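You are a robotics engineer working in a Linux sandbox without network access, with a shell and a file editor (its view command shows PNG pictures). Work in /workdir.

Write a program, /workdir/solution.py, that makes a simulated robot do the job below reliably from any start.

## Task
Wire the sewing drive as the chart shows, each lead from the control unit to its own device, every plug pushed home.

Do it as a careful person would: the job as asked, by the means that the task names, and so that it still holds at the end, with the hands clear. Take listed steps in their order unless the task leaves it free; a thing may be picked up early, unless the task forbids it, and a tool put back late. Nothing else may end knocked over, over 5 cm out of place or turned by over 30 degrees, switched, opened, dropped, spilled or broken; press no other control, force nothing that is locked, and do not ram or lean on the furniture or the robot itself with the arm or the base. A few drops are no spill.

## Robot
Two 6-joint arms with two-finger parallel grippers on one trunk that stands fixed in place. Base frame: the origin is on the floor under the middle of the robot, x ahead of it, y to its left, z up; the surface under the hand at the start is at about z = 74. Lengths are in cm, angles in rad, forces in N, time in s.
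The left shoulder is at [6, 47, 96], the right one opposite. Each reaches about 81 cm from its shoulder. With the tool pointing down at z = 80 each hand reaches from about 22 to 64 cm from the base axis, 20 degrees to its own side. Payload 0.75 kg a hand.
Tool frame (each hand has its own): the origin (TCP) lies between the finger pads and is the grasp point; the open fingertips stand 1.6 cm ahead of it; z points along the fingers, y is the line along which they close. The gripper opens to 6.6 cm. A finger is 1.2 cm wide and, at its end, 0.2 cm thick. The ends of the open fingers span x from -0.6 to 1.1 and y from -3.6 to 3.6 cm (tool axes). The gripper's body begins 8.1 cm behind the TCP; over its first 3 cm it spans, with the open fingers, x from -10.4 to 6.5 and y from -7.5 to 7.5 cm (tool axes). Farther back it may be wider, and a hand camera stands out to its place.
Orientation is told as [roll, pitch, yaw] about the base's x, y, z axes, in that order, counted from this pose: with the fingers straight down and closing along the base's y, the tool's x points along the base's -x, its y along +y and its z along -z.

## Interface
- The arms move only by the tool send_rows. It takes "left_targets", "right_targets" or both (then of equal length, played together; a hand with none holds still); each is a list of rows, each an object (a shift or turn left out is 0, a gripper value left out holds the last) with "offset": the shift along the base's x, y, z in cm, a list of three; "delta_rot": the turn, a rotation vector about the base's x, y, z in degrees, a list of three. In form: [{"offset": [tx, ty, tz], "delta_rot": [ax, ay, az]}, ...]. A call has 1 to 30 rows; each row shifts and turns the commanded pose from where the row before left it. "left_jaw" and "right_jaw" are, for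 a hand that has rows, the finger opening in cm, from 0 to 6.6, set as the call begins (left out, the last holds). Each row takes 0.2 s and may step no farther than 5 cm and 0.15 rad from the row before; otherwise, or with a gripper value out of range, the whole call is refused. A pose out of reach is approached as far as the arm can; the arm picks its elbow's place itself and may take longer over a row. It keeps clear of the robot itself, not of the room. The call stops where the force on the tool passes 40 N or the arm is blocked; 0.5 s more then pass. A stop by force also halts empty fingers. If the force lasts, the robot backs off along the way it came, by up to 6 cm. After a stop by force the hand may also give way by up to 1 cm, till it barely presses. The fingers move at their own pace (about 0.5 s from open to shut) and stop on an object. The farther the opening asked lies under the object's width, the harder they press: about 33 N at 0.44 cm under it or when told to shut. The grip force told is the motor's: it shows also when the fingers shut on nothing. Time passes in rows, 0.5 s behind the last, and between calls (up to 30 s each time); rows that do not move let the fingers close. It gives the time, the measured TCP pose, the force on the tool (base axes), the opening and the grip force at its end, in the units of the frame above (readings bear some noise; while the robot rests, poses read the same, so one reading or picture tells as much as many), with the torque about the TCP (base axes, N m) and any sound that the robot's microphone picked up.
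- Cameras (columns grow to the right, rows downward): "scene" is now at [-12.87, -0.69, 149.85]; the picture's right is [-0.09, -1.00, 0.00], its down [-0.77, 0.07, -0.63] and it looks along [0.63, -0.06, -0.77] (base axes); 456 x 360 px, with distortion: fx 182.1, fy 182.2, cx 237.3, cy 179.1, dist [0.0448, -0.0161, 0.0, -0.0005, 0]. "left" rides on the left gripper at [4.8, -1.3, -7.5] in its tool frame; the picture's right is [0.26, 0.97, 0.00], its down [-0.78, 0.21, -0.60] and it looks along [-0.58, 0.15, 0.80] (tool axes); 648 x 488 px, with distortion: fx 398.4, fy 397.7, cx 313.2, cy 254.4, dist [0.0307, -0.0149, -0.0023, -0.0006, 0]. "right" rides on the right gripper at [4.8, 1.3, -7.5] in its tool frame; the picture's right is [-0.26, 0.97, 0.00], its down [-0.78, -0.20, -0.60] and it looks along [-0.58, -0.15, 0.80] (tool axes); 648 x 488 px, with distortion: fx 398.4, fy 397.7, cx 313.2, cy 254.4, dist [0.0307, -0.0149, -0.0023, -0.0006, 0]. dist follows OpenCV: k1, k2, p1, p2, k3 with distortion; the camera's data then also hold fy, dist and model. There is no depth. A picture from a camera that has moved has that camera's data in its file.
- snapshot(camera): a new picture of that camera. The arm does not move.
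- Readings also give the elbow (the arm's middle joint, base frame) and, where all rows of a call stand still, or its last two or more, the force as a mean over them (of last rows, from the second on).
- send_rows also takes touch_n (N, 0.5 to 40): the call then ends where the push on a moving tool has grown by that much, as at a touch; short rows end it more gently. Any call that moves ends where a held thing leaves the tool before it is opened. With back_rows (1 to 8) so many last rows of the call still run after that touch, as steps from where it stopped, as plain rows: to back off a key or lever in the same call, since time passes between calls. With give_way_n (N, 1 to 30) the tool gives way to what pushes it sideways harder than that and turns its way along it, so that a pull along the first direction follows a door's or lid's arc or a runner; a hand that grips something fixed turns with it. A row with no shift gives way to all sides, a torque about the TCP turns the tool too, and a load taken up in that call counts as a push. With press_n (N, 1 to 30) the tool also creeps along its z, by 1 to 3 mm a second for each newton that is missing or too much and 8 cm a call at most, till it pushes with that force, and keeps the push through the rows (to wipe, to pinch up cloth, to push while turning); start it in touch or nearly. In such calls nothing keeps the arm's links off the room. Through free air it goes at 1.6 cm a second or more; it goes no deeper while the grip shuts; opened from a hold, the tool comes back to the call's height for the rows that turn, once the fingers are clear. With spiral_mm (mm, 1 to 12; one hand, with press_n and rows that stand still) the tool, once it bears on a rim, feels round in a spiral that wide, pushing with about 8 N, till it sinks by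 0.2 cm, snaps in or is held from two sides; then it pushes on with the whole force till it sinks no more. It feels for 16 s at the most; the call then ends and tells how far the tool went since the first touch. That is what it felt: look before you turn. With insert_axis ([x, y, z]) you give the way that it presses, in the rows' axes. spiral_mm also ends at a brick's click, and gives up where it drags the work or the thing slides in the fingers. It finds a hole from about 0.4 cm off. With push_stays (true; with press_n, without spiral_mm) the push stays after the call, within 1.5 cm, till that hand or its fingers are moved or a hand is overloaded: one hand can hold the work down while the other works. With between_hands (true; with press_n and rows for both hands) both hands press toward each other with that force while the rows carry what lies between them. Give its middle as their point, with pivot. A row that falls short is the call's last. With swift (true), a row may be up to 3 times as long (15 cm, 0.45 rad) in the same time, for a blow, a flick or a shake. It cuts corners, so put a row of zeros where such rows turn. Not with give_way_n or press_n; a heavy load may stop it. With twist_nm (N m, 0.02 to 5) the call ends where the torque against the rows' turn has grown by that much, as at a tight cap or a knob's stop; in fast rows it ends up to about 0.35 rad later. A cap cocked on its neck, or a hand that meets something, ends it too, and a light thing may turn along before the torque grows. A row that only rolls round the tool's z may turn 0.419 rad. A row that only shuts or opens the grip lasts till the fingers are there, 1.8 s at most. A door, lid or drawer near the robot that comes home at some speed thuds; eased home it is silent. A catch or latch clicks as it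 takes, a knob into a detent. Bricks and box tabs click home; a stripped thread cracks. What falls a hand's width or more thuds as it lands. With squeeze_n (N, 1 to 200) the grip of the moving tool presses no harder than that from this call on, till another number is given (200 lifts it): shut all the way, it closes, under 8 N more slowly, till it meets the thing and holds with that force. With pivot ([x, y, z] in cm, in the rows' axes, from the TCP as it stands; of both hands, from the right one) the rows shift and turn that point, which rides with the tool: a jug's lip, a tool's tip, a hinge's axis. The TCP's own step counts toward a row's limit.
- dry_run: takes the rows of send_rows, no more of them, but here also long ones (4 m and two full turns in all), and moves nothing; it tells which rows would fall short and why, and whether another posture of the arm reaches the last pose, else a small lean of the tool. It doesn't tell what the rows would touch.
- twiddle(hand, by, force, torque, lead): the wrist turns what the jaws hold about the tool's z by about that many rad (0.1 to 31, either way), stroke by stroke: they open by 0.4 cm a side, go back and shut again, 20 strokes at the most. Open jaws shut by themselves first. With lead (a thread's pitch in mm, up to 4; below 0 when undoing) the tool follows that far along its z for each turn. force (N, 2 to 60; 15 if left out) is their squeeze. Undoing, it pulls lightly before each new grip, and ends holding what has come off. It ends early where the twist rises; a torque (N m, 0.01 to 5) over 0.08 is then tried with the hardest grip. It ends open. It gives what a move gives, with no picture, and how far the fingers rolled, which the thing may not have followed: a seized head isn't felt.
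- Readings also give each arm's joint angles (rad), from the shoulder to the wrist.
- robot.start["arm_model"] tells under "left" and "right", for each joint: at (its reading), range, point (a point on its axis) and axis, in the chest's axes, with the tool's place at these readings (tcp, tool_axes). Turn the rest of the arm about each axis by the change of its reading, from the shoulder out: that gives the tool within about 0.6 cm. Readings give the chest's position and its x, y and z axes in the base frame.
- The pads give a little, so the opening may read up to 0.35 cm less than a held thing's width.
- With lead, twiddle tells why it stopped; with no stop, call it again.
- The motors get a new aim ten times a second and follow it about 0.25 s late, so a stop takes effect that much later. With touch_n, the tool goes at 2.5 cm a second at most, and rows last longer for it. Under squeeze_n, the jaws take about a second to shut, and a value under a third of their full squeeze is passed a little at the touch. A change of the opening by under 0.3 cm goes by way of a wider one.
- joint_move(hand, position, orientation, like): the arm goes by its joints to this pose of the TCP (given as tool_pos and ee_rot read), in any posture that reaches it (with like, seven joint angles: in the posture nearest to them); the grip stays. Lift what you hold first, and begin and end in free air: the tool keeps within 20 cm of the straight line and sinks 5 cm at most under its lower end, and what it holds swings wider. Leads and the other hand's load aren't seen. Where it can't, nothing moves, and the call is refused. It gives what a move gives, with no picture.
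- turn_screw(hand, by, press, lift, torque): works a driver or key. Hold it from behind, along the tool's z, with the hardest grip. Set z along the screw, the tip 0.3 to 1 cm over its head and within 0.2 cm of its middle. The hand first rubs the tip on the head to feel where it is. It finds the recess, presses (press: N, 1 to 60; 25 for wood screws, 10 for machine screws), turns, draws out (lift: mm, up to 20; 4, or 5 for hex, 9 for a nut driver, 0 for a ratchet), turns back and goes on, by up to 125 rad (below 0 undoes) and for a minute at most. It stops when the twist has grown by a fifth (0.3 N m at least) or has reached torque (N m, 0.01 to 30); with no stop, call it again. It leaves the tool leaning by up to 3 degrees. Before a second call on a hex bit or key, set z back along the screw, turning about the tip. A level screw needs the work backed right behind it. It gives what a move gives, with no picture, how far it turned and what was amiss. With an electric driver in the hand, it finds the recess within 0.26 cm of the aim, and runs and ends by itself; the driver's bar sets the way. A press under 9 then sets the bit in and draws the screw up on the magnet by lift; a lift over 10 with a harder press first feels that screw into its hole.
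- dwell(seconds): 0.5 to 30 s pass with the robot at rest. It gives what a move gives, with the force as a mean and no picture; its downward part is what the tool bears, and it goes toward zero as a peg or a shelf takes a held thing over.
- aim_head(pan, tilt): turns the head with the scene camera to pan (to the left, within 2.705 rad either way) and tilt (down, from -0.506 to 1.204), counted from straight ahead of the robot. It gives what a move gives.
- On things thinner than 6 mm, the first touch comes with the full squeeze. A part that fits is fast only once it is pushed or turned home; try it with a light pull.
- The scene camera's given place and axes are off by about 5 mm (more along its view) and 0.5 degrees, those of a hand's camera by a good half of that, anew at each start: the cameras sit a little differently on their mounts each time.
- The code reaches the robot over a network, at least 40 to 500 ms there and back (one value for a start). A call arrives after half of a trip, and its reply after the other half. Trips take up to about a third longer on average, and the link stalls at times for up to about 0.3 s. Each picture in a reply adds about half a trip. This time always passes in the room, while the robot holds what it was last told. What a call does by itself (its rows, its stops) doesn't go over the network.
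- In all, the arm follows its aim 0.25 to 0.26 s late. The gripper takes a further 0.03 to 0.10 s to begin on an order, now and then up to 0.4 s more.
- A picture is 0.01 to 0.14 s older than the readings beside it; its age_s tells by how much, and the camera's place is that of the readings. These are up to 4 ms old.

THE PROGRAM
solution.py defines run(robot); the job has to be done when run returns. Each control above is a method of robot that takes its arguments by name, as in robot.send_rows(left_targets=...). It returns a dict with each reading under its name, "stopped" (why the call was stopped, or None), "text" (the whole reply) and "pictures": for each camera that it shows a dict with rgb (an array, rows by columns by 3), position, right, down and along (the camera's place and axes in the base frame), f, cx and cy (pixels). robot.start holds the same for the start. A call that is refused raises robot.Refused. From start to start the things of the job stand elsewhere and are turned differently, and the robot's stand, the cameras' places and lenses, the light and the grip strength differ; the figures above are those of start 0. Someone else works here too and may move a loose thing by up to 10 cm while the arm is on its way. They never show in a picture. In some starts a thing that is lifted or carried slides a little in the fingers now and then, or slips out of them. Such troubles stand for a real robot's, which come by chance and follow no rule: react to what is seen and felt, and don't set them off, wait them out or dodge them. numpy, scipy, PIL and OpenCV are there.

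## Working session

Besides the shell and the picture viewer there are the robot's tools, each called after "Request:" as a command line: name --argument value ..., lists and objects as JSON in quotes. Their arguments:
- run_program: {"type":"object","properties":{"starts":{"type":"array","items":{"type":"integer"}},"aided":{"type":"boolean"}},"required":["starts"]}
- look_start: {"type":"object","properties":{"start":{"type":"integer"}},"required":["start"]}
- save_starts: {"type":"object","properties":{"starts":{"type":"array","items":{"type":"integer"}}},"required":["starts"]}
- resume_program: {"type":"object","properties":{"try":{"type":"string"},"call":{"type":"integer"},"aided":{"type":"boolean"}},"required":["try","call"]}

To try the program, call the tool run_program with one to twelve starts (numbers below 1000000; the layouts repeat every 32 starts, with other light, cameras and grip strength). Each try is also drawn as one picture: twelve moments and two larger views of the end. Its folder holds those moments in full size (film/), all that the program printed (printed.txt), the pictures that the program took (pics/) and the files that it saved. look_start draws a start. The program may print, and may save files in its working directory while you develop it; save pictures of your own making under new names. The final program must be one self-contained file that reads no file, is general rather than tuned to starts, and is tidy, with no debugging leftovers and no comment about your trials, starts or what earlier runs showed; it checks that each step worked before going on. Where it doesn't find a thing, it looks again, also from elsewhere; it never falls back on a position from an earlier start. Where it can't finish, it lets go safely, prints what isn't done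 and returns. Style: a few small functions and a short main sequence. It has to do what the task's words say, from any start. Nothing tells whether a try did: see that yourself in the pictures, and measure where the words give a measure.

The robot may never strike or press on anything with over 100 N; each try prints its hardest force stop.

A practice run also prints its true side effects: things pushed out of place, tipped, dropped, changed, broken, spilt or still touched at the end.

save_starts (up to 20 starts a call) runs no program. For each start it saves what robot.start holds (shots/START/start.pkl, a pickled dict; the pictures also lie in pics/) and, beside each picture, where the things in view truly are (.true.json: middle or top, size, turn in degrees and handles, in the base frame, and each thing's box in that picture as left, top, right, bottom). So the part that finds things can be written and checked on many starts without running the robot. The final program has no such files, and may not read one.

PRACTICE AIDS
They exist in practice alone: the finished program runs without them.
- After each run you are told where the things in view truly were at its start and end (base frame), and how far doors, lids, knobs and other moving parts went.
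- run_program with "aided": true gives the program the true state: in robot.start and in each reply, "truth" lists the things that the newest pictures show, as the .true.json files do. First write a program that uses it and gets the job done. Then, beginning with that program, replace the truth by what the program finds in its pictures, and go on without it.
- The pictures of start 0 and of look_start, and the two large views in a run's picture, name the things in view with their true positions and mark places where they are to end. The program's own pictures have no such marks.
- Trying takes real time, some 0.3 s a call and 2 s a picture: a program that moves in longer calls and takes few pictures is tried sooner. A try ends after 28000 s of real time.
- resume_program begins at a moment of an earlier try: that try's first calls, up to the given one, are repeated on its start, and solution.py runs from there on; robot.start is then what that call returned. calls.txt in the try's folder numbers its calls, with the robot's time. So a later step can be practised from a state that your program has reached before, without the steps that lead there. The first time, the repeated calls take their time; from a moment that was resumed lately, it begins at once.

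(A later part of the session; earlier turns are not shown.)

View /workdir/v/a.png

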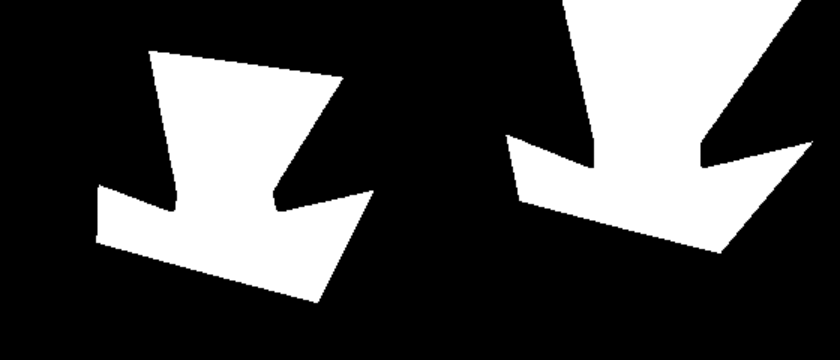

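```bash
cd /workdir; wc -l src/*.py; cat src/a_base.py src/b_rig.py
```

```text
   90 src/a_base.py
  100 src/b_rig.py
  166 src/c_view.py
  176 src/ce_plugs.py
  203 src/d_arm.py
  118 src/e_table.py
  196 src/f_plan.py
  378 src/g_work.py
 1427 total
"""Wires the sewing drive as its chart shows.

Places are in cm in the bench frame: the origin lies on the table under the
middle of the control unit's front, x points into that front, y left, z up.
Poses are 4 x 4 matrices.
"""
from collections import namedtuple
from copy import copy
from itertools import combinations, permutations, product

import cv2
import numpy as np
from scipy.optimize import linear_sum_assignment
from scipy.spatial import ConvexHull
from scipy.spatial.transform import Rotation

X, Y, Z = np.eye(3)
DOWN = np.diag([-1.0, 1.0, -1.0])   # the tool's axes with the fingers straight down


class Trouble(Exception):
    """A step did not work out."""


# ---------------------------------------------------------------- geometry

def turn(vector):
    return cv2.Rodrigues(np.asarray(vector, float))[0]


def turn_of(matrix):
    return Rotation.from_matrix(matrix).as_rotvec()


def unit(v):
    return v / np.maximum(np.linalg.norm(v, axis=-1, keepdims=True), 1e-9)


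def wrap(angle):
    return (angle + np.pi) % (2 * np.pi) - np.pi


def ramp(x, low, high):
    return np.clip((x - low) / (high - low), 0, 1)


def pose(place=(0, 0, 0), axes=np.eye(3)):
    T = np.eye(4)
    T[:3, :3], T[:3, 3] = axes, place
    return T


def inverse(T):
    return pose(-T[:3, :3].T @ T[:3, 3], T[:3, :3].T)


def apply(T, points):
    return np.asarray(points, float) @ T[:3, :3].T + T[:3, 3]


def shifted(T, by):
    return pose(T[:3, 3] + by, T[:3, :3])


def nudged(T, step):
    """T shifted by step[:3] and turned about its own place by step[3:]."""
    return pose(T[:3, 3] + step[:3], turn(step[3:]) @ T[:3, :3])


def gap(A, B):
    """The step that takes pose B to pose A."""
    return np.r_[A[:3, 3] - B[:3, 3], turn_of(A[:3, :3] @ B[:3, :3].T)]


def line(start, goal, stride):
    """Poses at most stride apart on the straight way to goal."""
    step = gap(goal, start)
    count = int(max(np.linalg.norm(step[:3]), 25 * np.linalg.norm(step[3:])) / stride - 0.01) + 1
    return [nudged(start, step * k / count) for k in range(1, count + 1)]


def apart(A, B):
    return np.linalg.norm(A[:3, 3] - B[:3, 3])


def tool_pose(place, yaw=0.0, pitch=0.0, roll=0.0):
    """Fingers down, then leant sideways by roll and ahead by pitch, then turned by yaw."""
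    return pose(place, turn(yaw * Z) @ turn(roll * X) @ turn(-pitch * Y) @ DOWN)


# ---------------------------------------------------------------- the drive's parts

SOCKET_Z = 3.2
PLATE = (1.405, 1.11)   # half width and height of a socket's plate
HOLES = {"jack": (0.36,), "flat": (0.76, 0.28), "square": (0.65, 0.445), "barrel": (0.315,)}
Box = namedtuple("Box", "y half_width height dark")
Circuit = namedtuple("Circuit", "name kind unit_y device")
CONTROL_UNIT = Box(0.0, 11.35, 7.43, True)
CIRCUITS = [   # in the order of the chart's rows
    Circuit("pedal", "jack", 8.4, Box(37.0, 4.1, 6.37, True)),
    Circuit("motor", "flat", 4.2, Box(22.5, 4.9, 6.3, False)),
    Circuit("panel", "square", 0.0, Box(-20.0, 4.6, 6.35, False)),
    Circuit("needle", "jack", -4.2, Box(-30.5, 2.68, 6.3, False)),
    Circuit("lamp", "barrel", -8.4, Box(-39.5, 2.8, 6.33, True)),
]
BOXES = [CONTROL_UNIT] + [c.device for c in CIRCUITS]
BOX_DEPTH = 5.0
CHART = pose((7.7, -4.57, 0.6), turn(np.radians(30) * Y))
CHART_ROWS = 23.5 - 3.735 * np.arange(5)
CHART_PLUGS = (7.15, -5.35)
TABLE_EDGE_X = -28.0


def outline(y, z, half_y, half_z, bright_outside, slack, sides="lrtb", step=0.35, trim=0.15):
    """Points on a rectangle in the plane x = 0; a row is place, tangent, bright side, slack."""
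    rows = []
    for side in sides:
        out = {"l": Y, "r": -Y, "t": Z, "b": -Z}[side]
        along, reach, half = (Z, half_y, half_z) if side in "lr" else (Y, half_z, half_y)
        for s in np.linspace(trim - half, half - trim, max(2, int(2 * half / step))):
            place = y * Y + z * Z + reach * out + s * along
            rows.append(np.r_[place, along, out if bright_outside else -out, slack])
    return rows


def socket_edges(y, kind, dark_box):
    rows = outline(y, SOCKET_Z, *PLATE, not dark_box, 0.01 if dark_box else 0.02)
    hole = HOLES[kind]
    if len(hole) == 2:
        return rows + outline(y, SOCKET_Z, *hole, True, 0.01, step=0.2, trim=0.1)
    spokes = [turn(a * X) @ Y for a in np.arange(12) * np.pi / 6]
    return rows + [np.r_[y * Y + SOCKET_Z * Z + hole[0] * s, np.cross(X, s), s, 0.01] for s in spokes]


def chart_edges():
    rows = outline(13.88, 16.0, 5.45, 9.7, True, 0.03, "lb", 0.7, 0.7)
    rows += outline(0.05, 15.0, 21.0, 15.0, False, 0.05, "lr", 1.5, 0.7)
    for v in CHART_ROWS:
        rows += outline(13.88, v + 1.85, 5.45, 0.85, True, 0.03, "r", 0.6)
        rows += outline(-12.9, v, 6.35, 1.57, True, 0.03, "tbr", 1.0, 0.7)
        rows += outline(0.9, v, 5.0, 0.37, True, 0.04, "b", 0.7, 0.7)
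        for u in CHART_PLUGS:
            rows += outline(u, v, 1.25, 0.85, True, 0.04, "tb", 0.6, 0.35)
    rows, axes = np.array(rows), CHART[:3, :3].T
    return np.c_[apply(CHART, rows[:, :3]), rows[:, 3:6] @ axes, rows[:, 6:9] @ axes, rows[:, 9]]


def drive_edges():
    rows = []
    for c in CIRCUITS:
        rows += socket_edges(c.unit_y, c.kind, True) + socket_edges(c.device.y, c.kind, c.device.dark)
    for b in BOXES:
        foot = 0.2 if b.dark else 0.31
        rows += outline(b.y, (b.height + foot) / 2, b.half_width, (b.height - foot) / 2, b.dark, 0.06, "lrb", 0.6, 0.4)
        rows += outline(b.y, b.height / 2, b.half_width, b.height / 2 - 0.12, True, 0.1, "t", 0.8, 0.4)
    return np.array(rows)


DRIVE_EDGES, CHART_EDGES = drive_edges(), chart_edges()

# One finger as convex parts in the tool frame, y counted outward from its pad.
FINGER = [
    np.array([(-0.62, 0, 1.65), (0.62, 0, 1.65), (-0.62, 0.25, 1.65), (0.62, 0.25, 1.65),
              (-1.25, 0, -3), (-1.25, 2.0, -3), (1.8, 0, -3), (1.8, 2.0, -3),
              (-1.8, 0, -7), (-1.8, 3, -7), (2.0, 0.2, -5.5), (2.0, 2.3, -5.5)]),
    np.array([(1.9 + 0.95 * np.cos(a), y, -4.9 + 0.95 * np.sin(a))
              for a in np.arange(12) * np.pi / 6 for y in (0.5, 2.5)]
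             + [(2, 0.9, -6.6), (1, 3.2, -6.6), (2, 3.2, -6.6)]),
]


def block(low, high, step=1.2):
    """Points on the faces of a box."""
    points = np.array(list(product(*[np.linspace(a, b, int((b - a) / step) + 2) for a, b in zip(low, high)])))
    return points[((points == low) | (points == high)).any(1)]


# The rest of the hand in the tool frame: its rail, its camera, the housing opposite that, and the wrist.
HAND = np.concatenate([block((-2.5, -7.5, -11), (3, 7.5, -8.1)), block((3, -3, -12), (7, 3, -7)),
                       block((-10.4, -2.2, -14.5), (-2.5, 2.2, -9)), block((-3, -3, -21), (3, 3, -11), 2.5)])
FINGER_POINTS = np.concatenate([s * FINGER[0][:4] + (1 - s) * FINGER[0][[4, 6, 5, 7]] for s in np.linspace(0.2, 0.8, 4)]
                               + FINGER)
# What stands on the bench, each as its lowest and highest corner: the boxes, the treadle, the motor,
# the sensor's knob, the lamp's neck and head, and the leaning chart in steps.
FIXTURES = [((0, b.y - b.half_width, 0), (BOX_DEPTH + 0.5, b.y + b.half_width, b.height + 0.1)) for b in BOXES] + [
    ((0, 32.5, 0), (24, 41.5, 7)), ((5, 14, 0), (16, 32, 11.5)), ((0.4, -32.6, 0), (4.6, -28.4, 9.6)),
    ((1.6, -40.4, 0), (3.4, -38.6, 24)), ((4, -43, 14), (20, -31, 26)),
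] + [((7.3 + 0.577 * z, -26, z), (40, 17, z + 4)) for z in range(0, 28, 4)]
```

```bash
cd /workdir; cat src/c_view.py src/ce_plugs.py
```

```text
# ---------------------------------------------------------------- pictures

def slopes_of(image):
    return np.stack([cv2.Sobel(image, -1, 1, 0), cv2.Sobel(image, -1, 0, 1)], -1) / 8


class View:
    """A hand camera's picture with the camera's pose and the part that the fingers hide."""

    def __init__(self, picture, camera, mount, opening, margin=4):
        self.rgb, self.camera, self.mount, self.opening = picture["rgb"], camera, mount, opening
        self.f = picture["f"]
        self.focal = np.array([self.f, picture.get("fy", self.f)])
        self.centre = np.array([picture["cx"], picture["cy"]])
        self.dist = picture.get("dist", np.zeros(5))
        self.hidden = np.zeros(self.rgb.shape[:2], np.float32)
        for side in (1, -1):
            for part in FINGER:
                self.hide(apply(inverse(mount), (part + opening / 2 * Y) * [1, side, 1]), margin)
        grey = cv2.cvtColor(self.rgb, cv2.COLOR_RGB2GRAY).astype(np.float32)
        sharp, level = cv2.GaussianBlur(grey, (0, 0), 0.9), cv2.GaussianBlur(grey, (0, 0), 2.5) + 25
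        self.slopes = np.dstack([slopes_of(sharp), level])

    def pixels(self, seen):
        """Pixels of points given in the camera's frame."""
        flat = np.clip(seen[..., :2] / np.maximum(seen[..., 2:], 0.3), -1.6, 1.6)
        x, y = flat[..., 0], flat[..., 1]
        k1, k2, p1, p2, k3 = self.dist
        r2 = np.minimum(x * x + y * y, 1.5)
        grow = 1 + r2 * (k1 + r2 * (k2 + r2 * k3))
        bent = np.stack([x * grow + 2 * p1 * x * y + p2 * (r2 + 2 * x * x),
                         y * grow + p1 * (r2 + 2 * y * y) + 2 * p2 * x * y], -1)
        return bent * self.focal + self.centre

    def hide(self, corners, margin):
        """Marks as hidden the convex body with these corners (camera frame)."""
        points = np.concatenate([(s * corners[:, None] + (1 - s) * corners).reshape(-1, 3) for s in (0, 0.2, 0.5)])
        points = points[(points[:, 2] > 0.8) & (np.abs(points[:, :2]).max(1) < 1.6 * points[:, 2])]
        if len(points):
            hull = cv2.convexHull(self.pixels(points).round().astype(np.int32))
            cv2.fillConvexPoly(self.hidden, hull, 1)
            cv2.polylines(self.hidden, [hull], True, 1, 2 * margin)

    @staticmethod
    def sample(image, pixels, outside=0):
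        grid = pixels.astype(np.float32).reshape(len(pixels), -1, 2)
        values = cv2.remap(image, grid, None, cv2.INTER_LINEAR, borderValue=(outside,) * 4)
        return values.reshape(pixels.shape[:-1] + image.shape[2:])

    def project(self, points, camera=None):
        """The pixels at which these places of the bench appear, and whether they are in sight."""
        seen = apply(inverse(self.camera if camera is None else camera), points)
        pixels = np.where(seen[..., 2:] > 2, self.pixels(seen), -9)
        return pixels, self.sample(self.hidden, pixels, 1) < 0.01

    def edges_in_picture(self, edges, camera):
        """Each edge point in the camera's frame, its pixel, and the picture's normal there."""
        axes = camera[:3, :3]
        seen = apply(inverse(camera), edges[:, :3])
        at = self.pixels(seen)
        normal = unit(self.pixels(seen + 0.02 * edges[:, 3:6] @ axes) - at)[:, ::-1] * [1, -1]
        side = ((self.pixels(seen + 0.02 * edges[:, 6:9] @ axes) - at) * normal).sum(1)
        return seen, at, normal * np.sign(side)[:, None]


def fit_edges(view, camera, edges_from, slopes, expected, stiffness, gates):
    """Moves the camera's pose till a model's edges lie on the picture's.

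    slopes holds the x and y slopes of an image and the level that they are measured against.
    The pose is drawn toward the expected one. Returns the pose, the information that the
    picture gives on it, and how well each edge point was matched.
    """
    for gate in gates:
        edges = edges_from(camera)
        if len(edges) < 8:
            return camera, np.zeros((6, 6)), np.zeros(1)
        seen, at, normal = view.edges_in_picture(edges, camera)
        offsets = np.arange(-2 * gate - 2, 2 * gate + 2.1, 0.5)
        probes = at[:, None] + offsets[:, None] * normal[:, None]
        gx, gy, level = np.moveaxis(view.sample(slopes, probes), -1, 0)
        across, along = gx * normal[:, :1] + gy * normal[:, 1:], gx * normal[:, 1:] - gy * normal[:, :1]
        strength = np.sqrt(np.clip((across / (level + 1e-3) - 0.006) / 0.04, 0, 1))
        strength *= (np.abs(along) < 0.5 * across) & (view.sample(view.hidden, probes, 1) < 0.5)
        strength = strength[:, 1:-1] * (across[:, 1:-1] >= across[:, :-2]) * (across[:, 1:-1] > across[:, 2:])
        i, j = np.arange(len(at)), (strength * np.exp(-0.5 * (offsets[1:-1] / gate) ** 2)).argmax(1)
        before, top, after = across[i, j], across[i, j + 1], across[i, j + 2]
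        off = offsets[j + 1] + 0.25 * np.clip((after - before) / np.maximum(2 * top - before - after, 1e-6), -1, 1)

        axes, depth = camera[:3, :3], seen[:, 2:]
        pull = view.f / depth * np.c_[normal, -(normal * seen[:, :2] / depth).sum(1)] @ axes.T
        J = np.c_[-pull, np.cross(pull, seen @ axes.T)]
        slack = np.hypot(0.4, edges[:, 9] * view.f / depth[:, 0])
        step, astray = np.zeros(6), gap(camera, expected)
        for _ in range(4):
            trust = strength[i, j] / (1 + ((off - J @ step) / np.maximum(gate / 2, slack)) ** 2) ** 2
            weight = trust / (2 * np.maximum(slack, gate / 3)) ** 2
            information = J.T @ (J * weight[:, None])
            step = np.linalg.solve(information + stiffness, J.T @ (weight * off) - stiffness @ astray)
        camera = nudged(camera, step)
    return camera, information, strength[i, j] * np.exp(-0.5 * ((off - J @ step) / (slack + 0.3)) ** 2)


def behind_boxes(points, eye):
    ray = eye - points + 1e-9
    hidden = np.zeros(points.shape[:-1], bool)
    for b in BOXES:
        near = (np.array([0, b.y - b.half_width - 0.3, 0]) - points) / ray
        far = (np.array([BOX_DEPTH + 0.5, b.y + b.half_width + 0.3, b.height + 0.4]) - points) / ray
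        hidden |= np.minimum(near, far).max(-1) < np.maximum(near, far).min(-1)
    return hidden & (points[..., 0] > 1)


def in_view(model, view, camera):
    edges = model[view.project(model[:, :3], camera)[1]]
    return edges[~behind_boxes(edges[:, :3], camera[:3, 3])]


def search_model(model, view, cameras, reach):
    """Tries these camera poses, each swung by up to reach pixels; returns the best matches."""
    gx, gy, level = np.moveaxis(view.slopes, -1, 0)
    strength = np.sqrt(np.clip((np.hypot(gx, gy) / level - 0.008) / 0.05, 0, 1)) * (1 - view.hidden)
    direction, k, layers = np.arctan2(gy, gx), reach // 4, []
    for angle in np.arange(16) * np.pi / 8:
        layer = cv2.dilate(strength * (np.cos(direction - angle) > 0.93), np.ones((5, 5), np.uint8))
        layer = cv2.GaussianBlur(layer, (0, 0), 2)[::4, ::4]
        layers.append(np.pad(layer - cv2.blur(layer, (15, 15)), k + 1))
    windows = np.lib.stride_tricks.sliding_window_view(np.array(layers), (2 * k + 1, 2 * k + 1), axis=(1, 2))
    found = []
    for camera in cameras:
        edges = model[~behind_boxes(model[:, :3], camera[:3, 3])]
        seen, at, normal = view.edges_in_picture(edges, camera)
        inside = (seen[:, 2] > 2) & (at > 0).all(1) & (at < np.array(view.hidden.shape[::-1]) - 4).all(1)
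        if inside.sum() < 20:
            continue
        layer = np.round(np.arctan2(normal[inside, 1], normal[inside, 0]) * 8 / np.pi).astype(int) % 16
        column, row = np.round(at[inside] / 4).astype(int).T + 1
        score = windows[layer, row, column].sum(0)
        middle = np.median(at[inside], axis=0) - view.centre
        swing = 4 * (np.array(np.unravel_index(score.argmax(), score.shape))[::-1] - k)
        rays = unit(np.array([[*(middle + swing), view.f], [*middle, view.f]]))
        found.append((score.max(), camera @ pose(axes=turn(np.cross(*rays)))))
    return [camera for _, camera in sorted(found, key=lambda f: -f[0])[:5]]


def locate_camera(model, view, spread):
    """The camera's true pose from a model's edges in its picture, or None.

    spread is the covariance of the pose that the view was given.
    """
    shift, swing = np.sqrt(np.diag(spread)[:3]), np.sqrt(np.diag(spread)[3:].max())
    starts = [view.camera]
    if shift.max() > 0.15 or swing > 0.008:
        steps = [np.arange(-round(s / 2), round(s / 2) + 1) * 4.0 for s in shift[:2]]
        rolls = np.arange(-round(swing * 40), round(swing * 40) + 1) * 0.06
        depths = (-1, 0, 1) if 0.4 < shift.max() < 3 else (0,)
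        trials = [shifted(view.camera, (x, y, 0)) @ pose(d * Z, turn(roll * Z))
                  for x in steps[0] for y in steps[1] for d in depths for roll in rolls]
        starts += search_model(model, view, trials, int(np.clip(1500 * swing + 40 * shift.max(), 24, 96)))
    stiffness = np.linalg.inv(4 * spread + np.diag([0.1] * 3 + [0.004] * 3) ** 2)
    fits = [fit_edges(view, start, lambda c: in_view(model, view, c), view.slopes, view.camera, stiffness,
                      (8, 6, 4, 3, 2, 1.5, 1.2, 1.2)) for start in starts]
    camera, information, match = max(fits, key=lambda fit: fit[2].sum())
    enough = 150 if shift.max() > 3 else 30 if len(starts) > 1 else 13
    return (camera, information) if match.sum() > enough and match.mean() > 0.5 else None


# ---------------------------------------------------------------- plugs

COLOURS = ("yellow", "red", "green", "blue", "white")
# A plug's frame lies in the middle of its body, x toward its tip.
BODY_END = 1.5
Shape = namedtuple("Shape", "half_width half_height tip round body")
Plug = namedtuple("Plug", "colour pose score")


def rod(*rings, sides=8):
    """Corners of a body along x; each ring is its place and its half width across the flats."""
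    angles = (np.arange(sides) + 0.5) * 2 * np.pi / sides
    return np.array([(x, r * np.cos(a), r * np.sin(a)) for x, flats in rings
                     for r in [flats / np.cos(np.pi / sides)] for a in angles])


def rounded_block(half, radius):
    corners = np.array(list(product((-1, 1), repeat=3))) * (np.array(half) - radius)
    bulges = radius * unit(np.array([d for d in product((-1.0, 0.0, 1.0), repeat=3) if any(d)]))
    points = (corners[:, None] + bulges).reshape(-1, 3)
    return points[ConvexHull(points).vertices]


ROUND_BODY = rod((-1.49, 0.7), (-1.45, 0.74), (1.45, 0.74), (1.49, 0.7))
FLAT_BODY = rounded_block((1.495, 0.993, 0.7), 0.2)
BOOT = rod((-BODY_END, 0.425), (-2.47, 0.285), sides=16)
SHAPES = {"jack": Shape(0.75, 0.75, 3.0, True, ROUND_BODY), "barrel": Shape(0.75, 0.75, 0.95, True, ROUND_BODY),
          "flat": Shape(1.0, 0.7, 0.9, False, FLAT_BODY), "square": Shape(1.0, 0.7, 1.3, False, FLAT_BODY)}

CELL = 0.15
TABLE_CORNER = np.array([TABLE_EDGE_X - 6, -75.0])
TABLE_GRID = np.dstack([*np.meshgrid(np.arange(TABLE_CORNER[0], 6, CELL), np.arange(TABLE_CORNER[1], 75, CELL),
                                     indexing="ij")])
TABLE_GRID = np.dstack([TABLE_GRID, np.full(TABLE_GRID.shape[:2], 0.6)])


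def wood_colour(view):
    """The table's colour in this picture, or None where too little of it shows."""
    grid = TABLE_GRID[::6, ::6]
    pixels, shown = view.project(grid)
    colours = view.sample(view.rgb, pixels)[shown & (grid[..., 0] < -1)].astype(float)
    red, green, blue = colours.T
    colours = colours[(red > 1.1 * green) & (red < 1.6 * green) & (blue > 0.4 * green) & (blue < 0.85 * green)]
    return np.median(colours, axis=0) if len(colours) > 100 else None


def colour_shares(rgb, wood):
    """How surely each pixel has each lead's colour, judged against the table's colour."""
    red, green, blue = np.moveaxis((cv2.GaussianBlur(rgb.astype(np.float32), (0, 0), 0.8) + 3) / np.float32(wood + 3), -1, 0)
    u, v = np.log(red / green), np.log(blue / green)
    lit = ramp(np.maximum(np.maximum(red, green), 0.7 * blue), 0.22, 0.32)
    return {"yellow": lit * ramp(-v, 0.22, 0.42) * ramp(np.abs(u + 0.04), 0.3, 0.2),
            "red": lit * ramp(u, 0.16, 0.34),
            "green": lit * ramp(-u - 0.66 * v, 0.18, 0.34) * ramp(-u, 0.2, 0.35),
            "blue": lit * ramp(v, 0.52, 0.66),
            "white": ramp(v, 0.17, 0.28) * ramp(v, 0.62, 0.52) * ramp(np.abs(u + 0.66 * v), 0.2, 0.12)
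            * ramp(blue, 0.9, 1.2)}


def shadow(corners, eye):
    """The outline that a convex body covers on the table's grid, seen from eye."""
    flat = eye[:2] + (corners[:, :2] - eye[:2]) * (eye[2] - TABLE_GRID[0, 0, 2]) / (eye[2] - corners[:, 2:])
    return cv2.convexHull(flat.astype(np.float32))[:, 0]


def plug_template(shape, lying, eye, half=26):
    """Weights round a plug that lies like this: positive on it, negative next to it."""
    def mask(corners):
        image = np.zeros((2 * half + 1, 2 * half + 1), np.uint8)
        outline_ = (shadow(apply(lying, corners), eye) - lying[:2, 3]) / CELL + half
        return cv2.fillConvexPoly(image, np.round(16 * outline_[:, ::-1]).astype(np.int32), 1, shift=4)
    body, boot = mask(shape.body * 0.95), mask(BOOT * [1, 0.8, 0.8])
    cable = mask(rod((-2.4, 0.3), (-3.4, 0.6)))
    ring = cv2.dilate(body | boot, cv2.getStructuringElement(cv2.MORPH_ELLIPSE, (7, 7)))
    weights = np.where(body, 1, np.where(boot, 2, -1.0 * ring * (1 - cable))).astype(np.float32)
    return weights / np.abs(weights).sum()


def match_plug(signal, cell, shape, eye, reach=10, half=26):
    """The best way for a plug to lie near this cell of the table's grid, and its score."""
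    patch = cv2.getRectSubPix(signal, (2 * (reach + half) + 1,) * 2, (float(cell[1]), float(cell[0])))
    postures = [(0, shape.half_height, 0)] + ([] if shape.round else [(np.pi / 2, shape.half_width, 0.06)])
    best = (-1, None)
    for (roll, height, doubt), yaw in product(postures, np.arange(36) * np.pi / 18):
        lying = pose(TABLE_GRID[cell] * [1, 1, 0] + height * Z, turn(yaw * Z) @ turn(roll * X))
        scores = cv2.matchTemplate(patch, plug_template(shape, lying, eye, half), cv2.TM_CCORR) - doubt
        if scores.max() > best[0]:
            off = CELL * (np.array(np.unravel_index(scores.argmax(), scores.shape)) - reach)
            best = (scores.max(), shifted(lying, (*off, 0)))
    return best


def detect_plugs(share, known, colour, shape, eye):
    """Plugs in one colour's share of the table's grid."""
    signal = ((2 * share - 1) * known).astype(np.float32)
    thickness = cv2.distanceTransform(cv2.morphologyEx((signal > 0).astype(np.uint8), cv2.MORPH_CLOSE, np.ones((2, 2))),
                                      cv2.DIST_L2, 5) * CELL
    thickness[thickness > 2] = 0
    plugs = []
    for _ in range(6):
        cell = np.unravel_index(thickness.argmax(), thickness.shape)
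        if thickness[cell] < 0.5:
            break
        score, lying = match_plug(signal, cell, shape, eye)
        cv2.circle(thickness, (int(cell[1]), int(cell[0])), 7, 0, -1)
        if score > 0.45 and all(np.linalg.norm(lying[:3, 3] - p.pose[:3, 3]) > 1.3 for p in plugs):
            plugs.append(Plug(colour, lying, score))
            covered = np.round((shadow(apply(lying, shape.body), eye) - TABLE_CORNER) / CELL).astype(np.int32)[:, ::-1]
            cv2.fillConvexPoly(thickness, covered, 0)
            cv2.fillConvexPoly(signal, covered, 0)
    return plugs


def silhouette(corners, eye):
    """Edge points round a convex body as seen from eye."""
    ahead = unit(corners.mean(0) - eye)
    across = unit(np.cross(ahead, np.eye(3)[np.abs(ahead).argmin()]))
    rays = corners - eye
    flat = np.c_[rays @ across, rays @ np.cross(ahead, across)] / (rays @ ahead)[:, None]
    rim = corners[cv2.convexHull(np.float32(1000 * flat), returnPoints=False)[:, 0]]
    sides = np.roll(rim, 1, axis=0) - rim
    counts = (np.linalg.norm(sides, axis=1) / 0.1).astype(int)
    side = np.repeat(np.arange(len(rim)), counts)
    share = (np.arange(len(side)) - (np.cumsum(counts) - counts)[side] + 0.5) / counts[side]
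    places = rim[side] + share[:, None] * sides[side]
    return np.c_[places, unit(sides[side]), unit(corners.mean(0) - places), np.full(len(side), 0.01)]


def behind(planes, points, eye):
    """Whether the ray from eye to each point meets the convex body with these faces."""
    start, speed = planes[:, :3] @ eye + planes[:, 3], (points - eye) @ planes[:, :3].T
    meets = -start / np.where(np.abs(speed) < 1e-9, 1e-9, speed)
    return np.where(speed < 0, meets, 0).max(1) < np.minimum(np.where(speed >= 0, meets, 9).min(1), 0.995)


def plug_edges(view, shape, camera):
    """A plug's outline in its own frame, less what the fingers hide."""
    eye = camera[:3, 3]
    body, boot = silhouette(shape.body, eye), silhouette(BOOT, eye)
    body = body[~behind(BOOT_FACES, eye + 2 * (body[:, :3] - eye), eye)]
    boot = boot[~behind(ConvexHull(1.05 * shape.body).equations, eye + 2 * (boot[:, :3] - eye), eye) & (np.abs(boot[:, 3]) > 0.5)]
    edges = np.r_[body, boot]
    in_tool = view.mount @ inverse(camera)
    for side, faces in product((1, -1), FINGER_FACES):
        points = apply(in_tool, np.r_[[eye], edges[:, :3]]) * [1, side, 1] - (view.opening / 2 + 0.08) * Y
        edges = edges[~behind(faces, points[1:], points[0])]
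    return edges


BOOT_FACES = ConvexHull(rod((-BODY_END, 0.5), (-4, 0.4))).equations
FINGER_FACES = [ConvexHull(part).equations for part in FINGER]


def fit_plug(view, colour, shape, expected, spread, tries=((0,) * 6,)):
    """The plug's pose on the bench from its outline, with the share of that outline that was seen.

    spread tells how far the pose may be off and tries where else to start, both in the plug's axes.
    """
    inward = slopes_of(cv2.GaussianBlur(view.shares[colour], (0, 0), 2))
    contrast = np.sqrt((slopes_of(cv2.GaussianBlur(view.rgb.astype(np.float32), (0, 0), 0.9)) ** 2).sum((2, 3)))
    steepness = np.hypot(inward[..., 0], inward[..., 1])
    slopes = np.dstack([inward * (contrast * ramp(steepness, 0.03, 0.08) / (steepness + 1e-6))[..., None], view.slopes[..., 2]])
    camera = inverse(expected) @ view.camera
    lever = np.eye(6)
    lever[:3, 3:] = np.cross(np.eye(3), camera[:3, 3]).T
    stiffness = np.linalg.inv(lever @ np.diag(np.square(spread)) @ lever.T)
    bare = copy(view)
    bare.hidden = np.zeros_like(view.hidden)
    pixel = view.f / np.linalg.norm(camera[:3, 3])
    gates = [max(1.2, pixel * g) for g in (0.3, 0.2, 0.14, 0.1, 0.06, 0.04, 0.03, 0.03)]
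    fits = [fit_edges(bare, inverse(nudged(np.eye(4), np.array(start, float))) @ camera, lambda c: plug_edges(view, shape, c),
                      slopes, camera, stiffness, gates) for start in tries]
    camera, _, match = max(fits, key=lambda fit: fit[2].sum() * fit[2].mean())
    return Plug(colour, view.camera @ inverse(camera), match.mean())
```

```bash
cd /workdir; cat src/d_arm.py src/e_table.py
```

```text
# ---------------------------------------------------------------- arms

ALONG_FOREARM = np.array([[0, 0, -1], [0, 1, 0], [1, 0, 0]], float)   # wrist axes in the tool frame
# Expected errors: the six joints' zeros, the arm's base on the bench, the camera on the hand.
ERROR_SIZES = np.array([0.03, 0.01, 0.01, 0.06, 0.04, 0.06] + [3, 8, 0.4, 0.008, 0.008, 0.03]
                       + [0.25, 0.25, 0.45, 0.005, 0.005, 0.005])
JOINT_RANGES = np.array([[-3.0, 0.1, 0.55, -2.2, 0.2, -3.04], [3.0, 2.0, 2.7, 2.2, 2.18, 3.04]])
# How far each joint's command has to swing before a joint that turns back moves again.
DEAD_BANDS = np.array([0.005, 0.029, 0.013, 0.005, 0.009, 0.005])
JOINT_STIFFNESS = np.array([10000, 17500, 17500, 3500, 5500, 2000])   # N cm / rad
BENCH_GUESS = np.array([50.0, -2.0, 74.0])   # in the robot's frame; only aims the first look
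OPEN = 6.6


def camera_of(picture):
    axes = np.array([picture["right"], picture["down"], picture["along"]], float).T
    return pose(picture["position"], Rotation.from_matrix(axes).as_matrix())


class Arm:
    """One arm, calibrated against the bench from its own pictures as it works.

    Its joints are: waist, rise of the upper arm, bend of the elbow and the wrist's roll, bend and twist.
    """

    def __init__(self, robot, name):
        self.robot, self.name, self.side = robot, name, 1 if name == "left" else -1
        model = robot.start["arm_model"][name]
        shoulder, elbow, wrist = np.array(model["point"])[[1, 3, 5]]
        self.shoulder = shoulder + robot.start["chest position"]
        self.upper, self.fore, self.hand = np.linalg.norm([elbow - shoulder, wrist - elbow, model["tcp"] - wrist], axis=1)
        self.read(robot.start)
        self.command = self.forward(self.q)
        self.plain_mount = inverse(self.command) @ camera_of(robot.start["pictures"][name])
        self.bench_guess = BENCH_GUESS.copy()
        self.errors, self.spread = np.zeros(18), np.diag(ERROR_SIZES ** 2)
        self.sightings = []
        self.wanted, self.way, self.lead = self.q, np.zeros(6), np.zeros(6)
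        self.wood, self.snapped = None, False

    def forward(self, q, with_axes=False):
        """The tool's pose in the robot's frame as the robot itself reckons it."""
        waist = turn(q[0] * Z)
        elbow = self.shoulder + self.upper * (waist @ turn(-q[1] * Y))[:, 0]
        forearm = waist @ turn((q[2] - q[1]) * Y)
        wrist = elbow + self.fore * forearm[:, 0]
        rolled = forearm @ turn(q[3] * X)
        hand = rolled @ turn(q[4] * Y) @ turn(q[5] * X)
        T = pose(wrist + self.hand * hand[:, 0], hand @ ALONG_FOREARM.T)
        if not with_axes:
            return T
        return (T, np.array([self.shoulder, self.shoulder, elbow, wrist, wrist, wrist]),
                np.array([Z, -waist[:, 1], waist[:, 1], forearm[:, 0], rolled[:, 1], hand[:, 0]]))

    def backward(self, T):
        """The joints for a pose in the robot's frame, or for a stack of poses."""
        x, y, z = np.moveaxis(T[..., :3, 3] - self.hand * T[..., :3, 2] - self.shoulder, -1, 0)
        cosine = (x * x + y * y + z * z - self.upper ** 2 - self.fore ** 2) / (2 * self.upper * self.fore)
        waist, bend = np.arctan2(y, x), np.arccos(np.clip(cosine, -1, 1))
        rise = np.arctan2(z, np.hypot(x, y)) + np.arctan2(self.fore * np.sin(bend), self.upper + self.fore * np.cos(bend))
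        along = np.stack([np.cos(waist), np.sin(waist), np.tan(rise - bend)], -1) * np.cos(rise - bend)[..., None]
        across = np.stack([-np.sin(waist), np.cos(waist), 0 * waist], -1)
        W = np.stack([along, across, np.cross(along, across)], -2) @ T[..., :3, :3] @ ALONG_FOREARM
        return np.stack([waist, rise, bend, np.arctan2(W[..., 1, 0], -W[..., 2, 0]),
                         np.arccos(np.clip(W[..., 0, 0], -1, 1)), np.arctan2(W[..., 0, 1], W[..., 0, 2])], -1)

    def base(self):
        """The robot's frame in the bench frame, as this arm's pictures have it."""
        return nudged(pose(self.shoulder - self.bench_guess), self.errors[6:12]) @ pose(-self.shoulder)

    def mount(self):
        return self.plain_mount @ nudged(np.eye(4), self.errors[12:])

    def tool(self, q=None):
        return self.base() @ self.forward((self.q if q is None else q) + self.errors[:6])

    def joints_for(self, T):
        q = self.backward(inverse(self.base()) @ T) - self.errors[:6]
        q[..., 5] = wrap(q[..., 5])
        return q

    def room(self, T):
        """How far, in rad, the joints stay from their limits at this pose."""
        q = self.joints_for(T)
        return np.minimum(q - JOINT_RANGES[0], JOINT_RANGES[1] - q).min(-1)

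    def camera_model(self, q):
        """The camera's pose at these joints, and how each of the errors moves it."""
        base = self.base()
        T, points, axes = self.forward(q + self.errors[:6], True)
        camera = base @ T @ self.mount()
        points, axes = apply(base, points), axes @ base[:3, :3].T
        J = np.zeros((6, 18))
        J[:, :6] = np.c_[np.cross(axes, camera[:3, 3] - points), axes].T
        J[:, 6:12] = np.eye(6)
        J[:3, 9:12] = np.cross(np.eye(3), camera[:3, 3] - points[0]).T
        J[:3, 12:15] = J[3:, 15:] = camera[:3, :3]
        return camera, J

    def calibrate(self):
        """Fits the errors to all sightings of the bench; those near the present posture count most."""
        for round_ in range(4):
            A, b = np.diag(ERROR_SIZES ** -2.0), -self.errors / ERROR_SIZES ** 2
            for q, seen, information in self.sightings:
                camera, J = self.camera_model(q)
                far = min(np.linalg.norm((q - self.q) * [2, 2, 1, 0.5, 0.5, 0.5]), 1.5)
                noise = np.diag([0.015 + 0.04 * far] * 3 + [0.001 + 0.001 * far] * 3) ** 2
                W, miss = np.linalg.solve(np.eye(6) + information @ noise, information), gap(seen, camera)
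                if round_ > 1:
                    W = W / (1 + miss @ W @ miss / 12)
                A, b = A + J.T @ W @ J, b + J.T @ W @ miss
            self.errors = self.errors + np.linalg.solve(A, b)
        self.spread = np.linalg.inv(A)

    def read(self, reply):
        axes = Rotation.from_euler("xyz", reply[self.name + "_ee_rot"]).as_matrix() @ DOWN
        self.q = self.backward(pose(reply[self.name + "_tool_pos"], axes))
        self.opening = reply[self.name + "_width"]
        self.force = np.array(reply[self.name + "_wrist_force"], float)
        self.reply = reply

    def holds(self):
        return self.opening > 0.2 and self.reply[self.name + "_grip_force"] > 5

    def look(self):
        """Takes a picture; what it shows of the bench improves the calibration."""
        picture = self.robot.snapshot(camera=self.name)["pictures"][self.name]
        self.q = self.backward(camera_of(picture) @ inverse(self.plain_mount))
        camera, J = self.camera_model(self.q)
        view = View(picture, camera, self.mount(), self.opening, 4 if len(self.sightings) > 4 else 10)
        sighting = locate_camera(DRIVE_EDGES, view, J @ self.spread @ J.T)
        if sighting:
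            self.sightings.append((self.q, *sighting))
            self.calibrate()
            view.camera = self.camera_model(self.q)[0]
        view.located = sighting is not None
        wood = wood_colour(view)
        self.wood = self.wood if wood is None else wood
        view.shares = None if self.wood is None else colour_shares(view.rgb, self.wood)
        return view

    def send(self, commands, opening=None):
        """Plays these commanded poses as rows; returns why the robot stopped short, if it did."""
        rows, jaw = [], {} if opening is None else {self.name + "_jaw": float(opening)}
        for T in commands:
            step, self.command = gap(T, self.command), T
            parts = int(max(np.linalg.norm(step[:3]) / 4.9, np.linalg.norm(step[3:]) / 0.145)) + 1
            rows += [{"offset": (step[:3] / parts).tolist(), "delta_rot": np.degrees(step[3:] / parts).tolist()}] * parts
        for first in range(0, len(rows), 30):
            self.read(self.robot.send_rows(**{self.name + "_targets": rows[first:first + 30]}, **jaw))
            self.snapped |= "snap" in self.reply["text"]
            stopped = self.reply["stopped"] or ("out of reach" in self.reply["text"] and "out of reach")
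            if stopped:
                self.command, self.way, self.lead = self.forward(self.q), np.zeros(6), np.zeros(6)
                return stopped
        return None

    def grip(self, opening):
        self.send([self.command] * 3, opening)

    def follow(self, path, learning=1.0, opening=None):
        """Moves the tool through these poses; each joint's command leads it by its friction."""
        commands, q = [], self.q if learning == 1 else self.wanted
        for T in path:
            self.wanted = self.joints_for(T)
            moving = np.abs(self.wanted - q) > 0.002
            way = np.where(moving, np.sign(self.wanted - q), self.way)
            self.lead, self.way = self.lead + (way - self.way) * DEAD_BANDS / 2, way
            q = np.where(moving, self.wanted, q)
            commands.append(self.forward(self.wanted + self.lead))
        stopped = self.send(commands, opening)
        if stopped or apart(self.tool(), path[-1]) > 3.5:
            raise Trouble(f"the {self.name} arm fell short: {stopped or 'something holds it back'}")
        self.lead = self.lead + learning * np.clip(wrap(self.wanted - self.q), -0.03, 0.03)

    def go(self, goal, stride=1.5):
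        self.follow(line(self.tool(), goal, stride))

    def glide(self, start, goal, stride):
        """Moves along a line in short steps, making up for the error after each."""
        for T in line(start, goal, stride):
            self.follow([T], learning=0.45)

    def swing(self, start, goal, stride):
        """Poses from start to goal with the joints turning evenly and the height changing evenly."""
        first, last = self.joints_for(start), self.joints_for(goal)
        count = int(max(np.linalg.norm(goal[:3, 3] - start[:3, 3]), 25 * np.abs(last - first).max()) / stride) + 1
        shares = np.arange(1, count + 1) / count
        poses = [self.tool(first + s * (last - first)) for s in shares]
        return [shifted(T, (s * goal[2, 3] + (1 - s) * start[2, 3] - T[2, 3]) * Z) for s, T in zip(shares, poses)]

    def push(self, goal, force):
        """Aims at goal and bears on along the bench's x with about this force; the joints are not alike in stiffness."""
        q = self.joints_for(goal)
        T, points, axes = self.forward(q, True)
        torques = np.cross(axes, apply(T, (0, 0, 1.3)) - points) @ self.base()[0, :3] * force
        return self.send([self.forward(q + self.lead + torques / JOINT_STIFFNESS)])

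    def relax(self):
        self.lead, self.way = self.lead - self.way * DEAD_BANDS / 2, np.zeros(6)
        self.send([self.forward(self.q + self.lead)])


# ---------------------------------------------------------------- what lies on the table

class Lead:
    """A lead, the sockets that it belongs in (by their y), and those in which its plugs are home."""

    def __init__(self, colour, circuit):
        self.colour, self.circuit, self.shape = colour, circuit, SHAPES[circuit.kind]
        self.home = set()

    def empty_sockets(self):
        return [y for y in (self.circuit.unit_y, self.circuit.device.y) if y not in self.home]

    def place_name(self, y):
        return f"{self.circuit.name} socket of the " + ("control unit" if y == self.circuit.unit_y else "device")


def home_pose(y, roll=0.0):
    return pose((-BODY_END, y, SOCKET_Z), turn(roll * X))


def upright(plug):
    """The frame at a plug with its x along the plug and its z straight up."""
    return pose(plug[:3, 3], turn(np.arctan2(plug[1, 0], plug[0, 0]) * Z))


def on_its_side(plug, shape):
    return not shape.round and abs(plug[2, 1]) > 0.7


def whole(shape):
    """Corners of a plug's parts: its body, its boot and its tip."""
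    return [shape.body, BOOT, rod((BODY_END, 0.35), (BODY_END + shape.tip, 0.35))]


def cells_of(points):
    return np.round((points[..., :2] - TABLE_CORNER) / CELL).astype(np.int32)[..., ::-1]


def covered(image, frames, along, across, step=CELL):
    """The marked area of a map in two strips, on either side of the x axis of a frame or of a stack of them."""
    xs, ys = np.arange(*along, step), np.arange(*across, step)
    xs, ys = [grid.ravel() for grid in np.meshgrid(xs, np.r_[ys, -ys])]
    points = np.swapaxes(frames[..., [0, 1, 3]] @ np.array([xs, ys, np.ones_like(xs)]), -1, -2)
    values = View.sample(image, cells_of(points).reshape(-1, len(xs), 2))
    return values.sum(1).reshape(frames.shape[:-2]) * step ** 2


class Table:
    """The loose plugs and the cables on the table, as the newest pictures have them."""

    def __init__(self, leads):
        self.leads = leads
        self.cables = {colour: np.zeros(TABLE_GRID.shape[:2], bool) for colour in COLOURS}
        self.plugs = []
        self.disturb()

    def disturb(self):
        """From now on, nothing counts as freshly seen."""
        self.fresh, self.seen = [], np.zeros(TABLE_GRID.shape[:2], np.float32)

    def is_fresh(self, plug):
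        return any(plug is p for p in self.fresh)

    def forget(self, plug):
        self.plugs = [p for p in self.plugs if p is not plug]

    def loose(self, lead):
        return [p for p in self.plugs if p.colour == lead.colour]

    def shows_cable(self, lead, place):
        return (np.linalg.norm(TABLE_GRID[self.cables[lead.colour]][:, :2] - place, axis=1) < 10).sum() > 20

    def update(self, view):
        eye, camera = view.camera[:3, 3], inverse(view.camera)
        for lead in self.leads.values():
            for y in lead.home:
                view.hide(apply(camera @ home_pose(y), np.r_[lead.shape.body, BOOT]), 3)
        rays = eye - TABLE_GRID
        pixels, known = view.project(TABLE_GRID)
        known &= (TABLE_GRID[..., 0] < -0.4) & (np.hypot(rays[..., 0], rays[..., 1]) < 1.5 * rays[..., 2])
        shares = {colour: view.sample(view.shares[colour], pixels) for colour in COLOURS}
        shares["white"] *= (TABLE_GRID[..., 0] > TABLE_EDGE_X + 0.8) & (np.abs(TABLE_GRID[..., 1]) < 60)
        anything = np.max(list(shares.values()), axis=0)
        for colour, lead in self.leads.items():
            share = shares[colour]
            if lead.empty_sockets():
                found = detect_plugs(share, known & (anything < share + 0.5), colour, lead.shape, eye)
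                self.merge(lead, found, known)
                for plug, part in product(found, (1.08 * lead.shape.body, BOOT)):
                    cv2.fillConvexPoly(share, cells_of(shadow(apply(plug.pose, part), eye)), 0)
            self.cables[colour][known] = share[known] > 0.6
        self.seen[known] = 1

    def merge(self, lead, found, known):
        """Takes a picture's plugs of one lead in place of those that it should have shown."""
        def in_sight(plug):
            columns, rows = cells_of(apply(plug.pose, 1.3 * lead.shape.body)).T
            return known[np.clip(rows, 0, len(known) - 1), np.clip(columns, 0, known.shape[1] - 1)].all()

        old = [p for p in self.loose(lead)
               if not in_sight(p) or (self.is_fresh(p) and any(apart(p.pose, f.pose) < 1.5 for f in found))]
        self.fresh += found
        kept = []
        for plug in sorted(found + old, key=lambda p: -p.score - 0.25 * self.is_fresh(p)):
            if all(apart(plug.pose, p.pose) > 1.5 for p in kept):
                kept.append(plug)
        self.plugs = [p for p in self.plugs if p.colour != lead.colour] + kept[:len(lead.empty_sockets())]

    def crowd(self, but):
        """Maps of the cables and of the loose plugs other than this one."""
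        cables = np.any(list(self.cables.values()), axis=0).astype(np.float32)
        plugs = np.zeros_like(cables)
        for plug in self.plugs:
            for part in whole(self.leads[plug.colour].shape) if plug is not but else ():
                cv2.fillConvexPoly(plugs, cv2.convexHull(cells_of(apply(plug.pose, part))), 1)
        return cables, plugs
```

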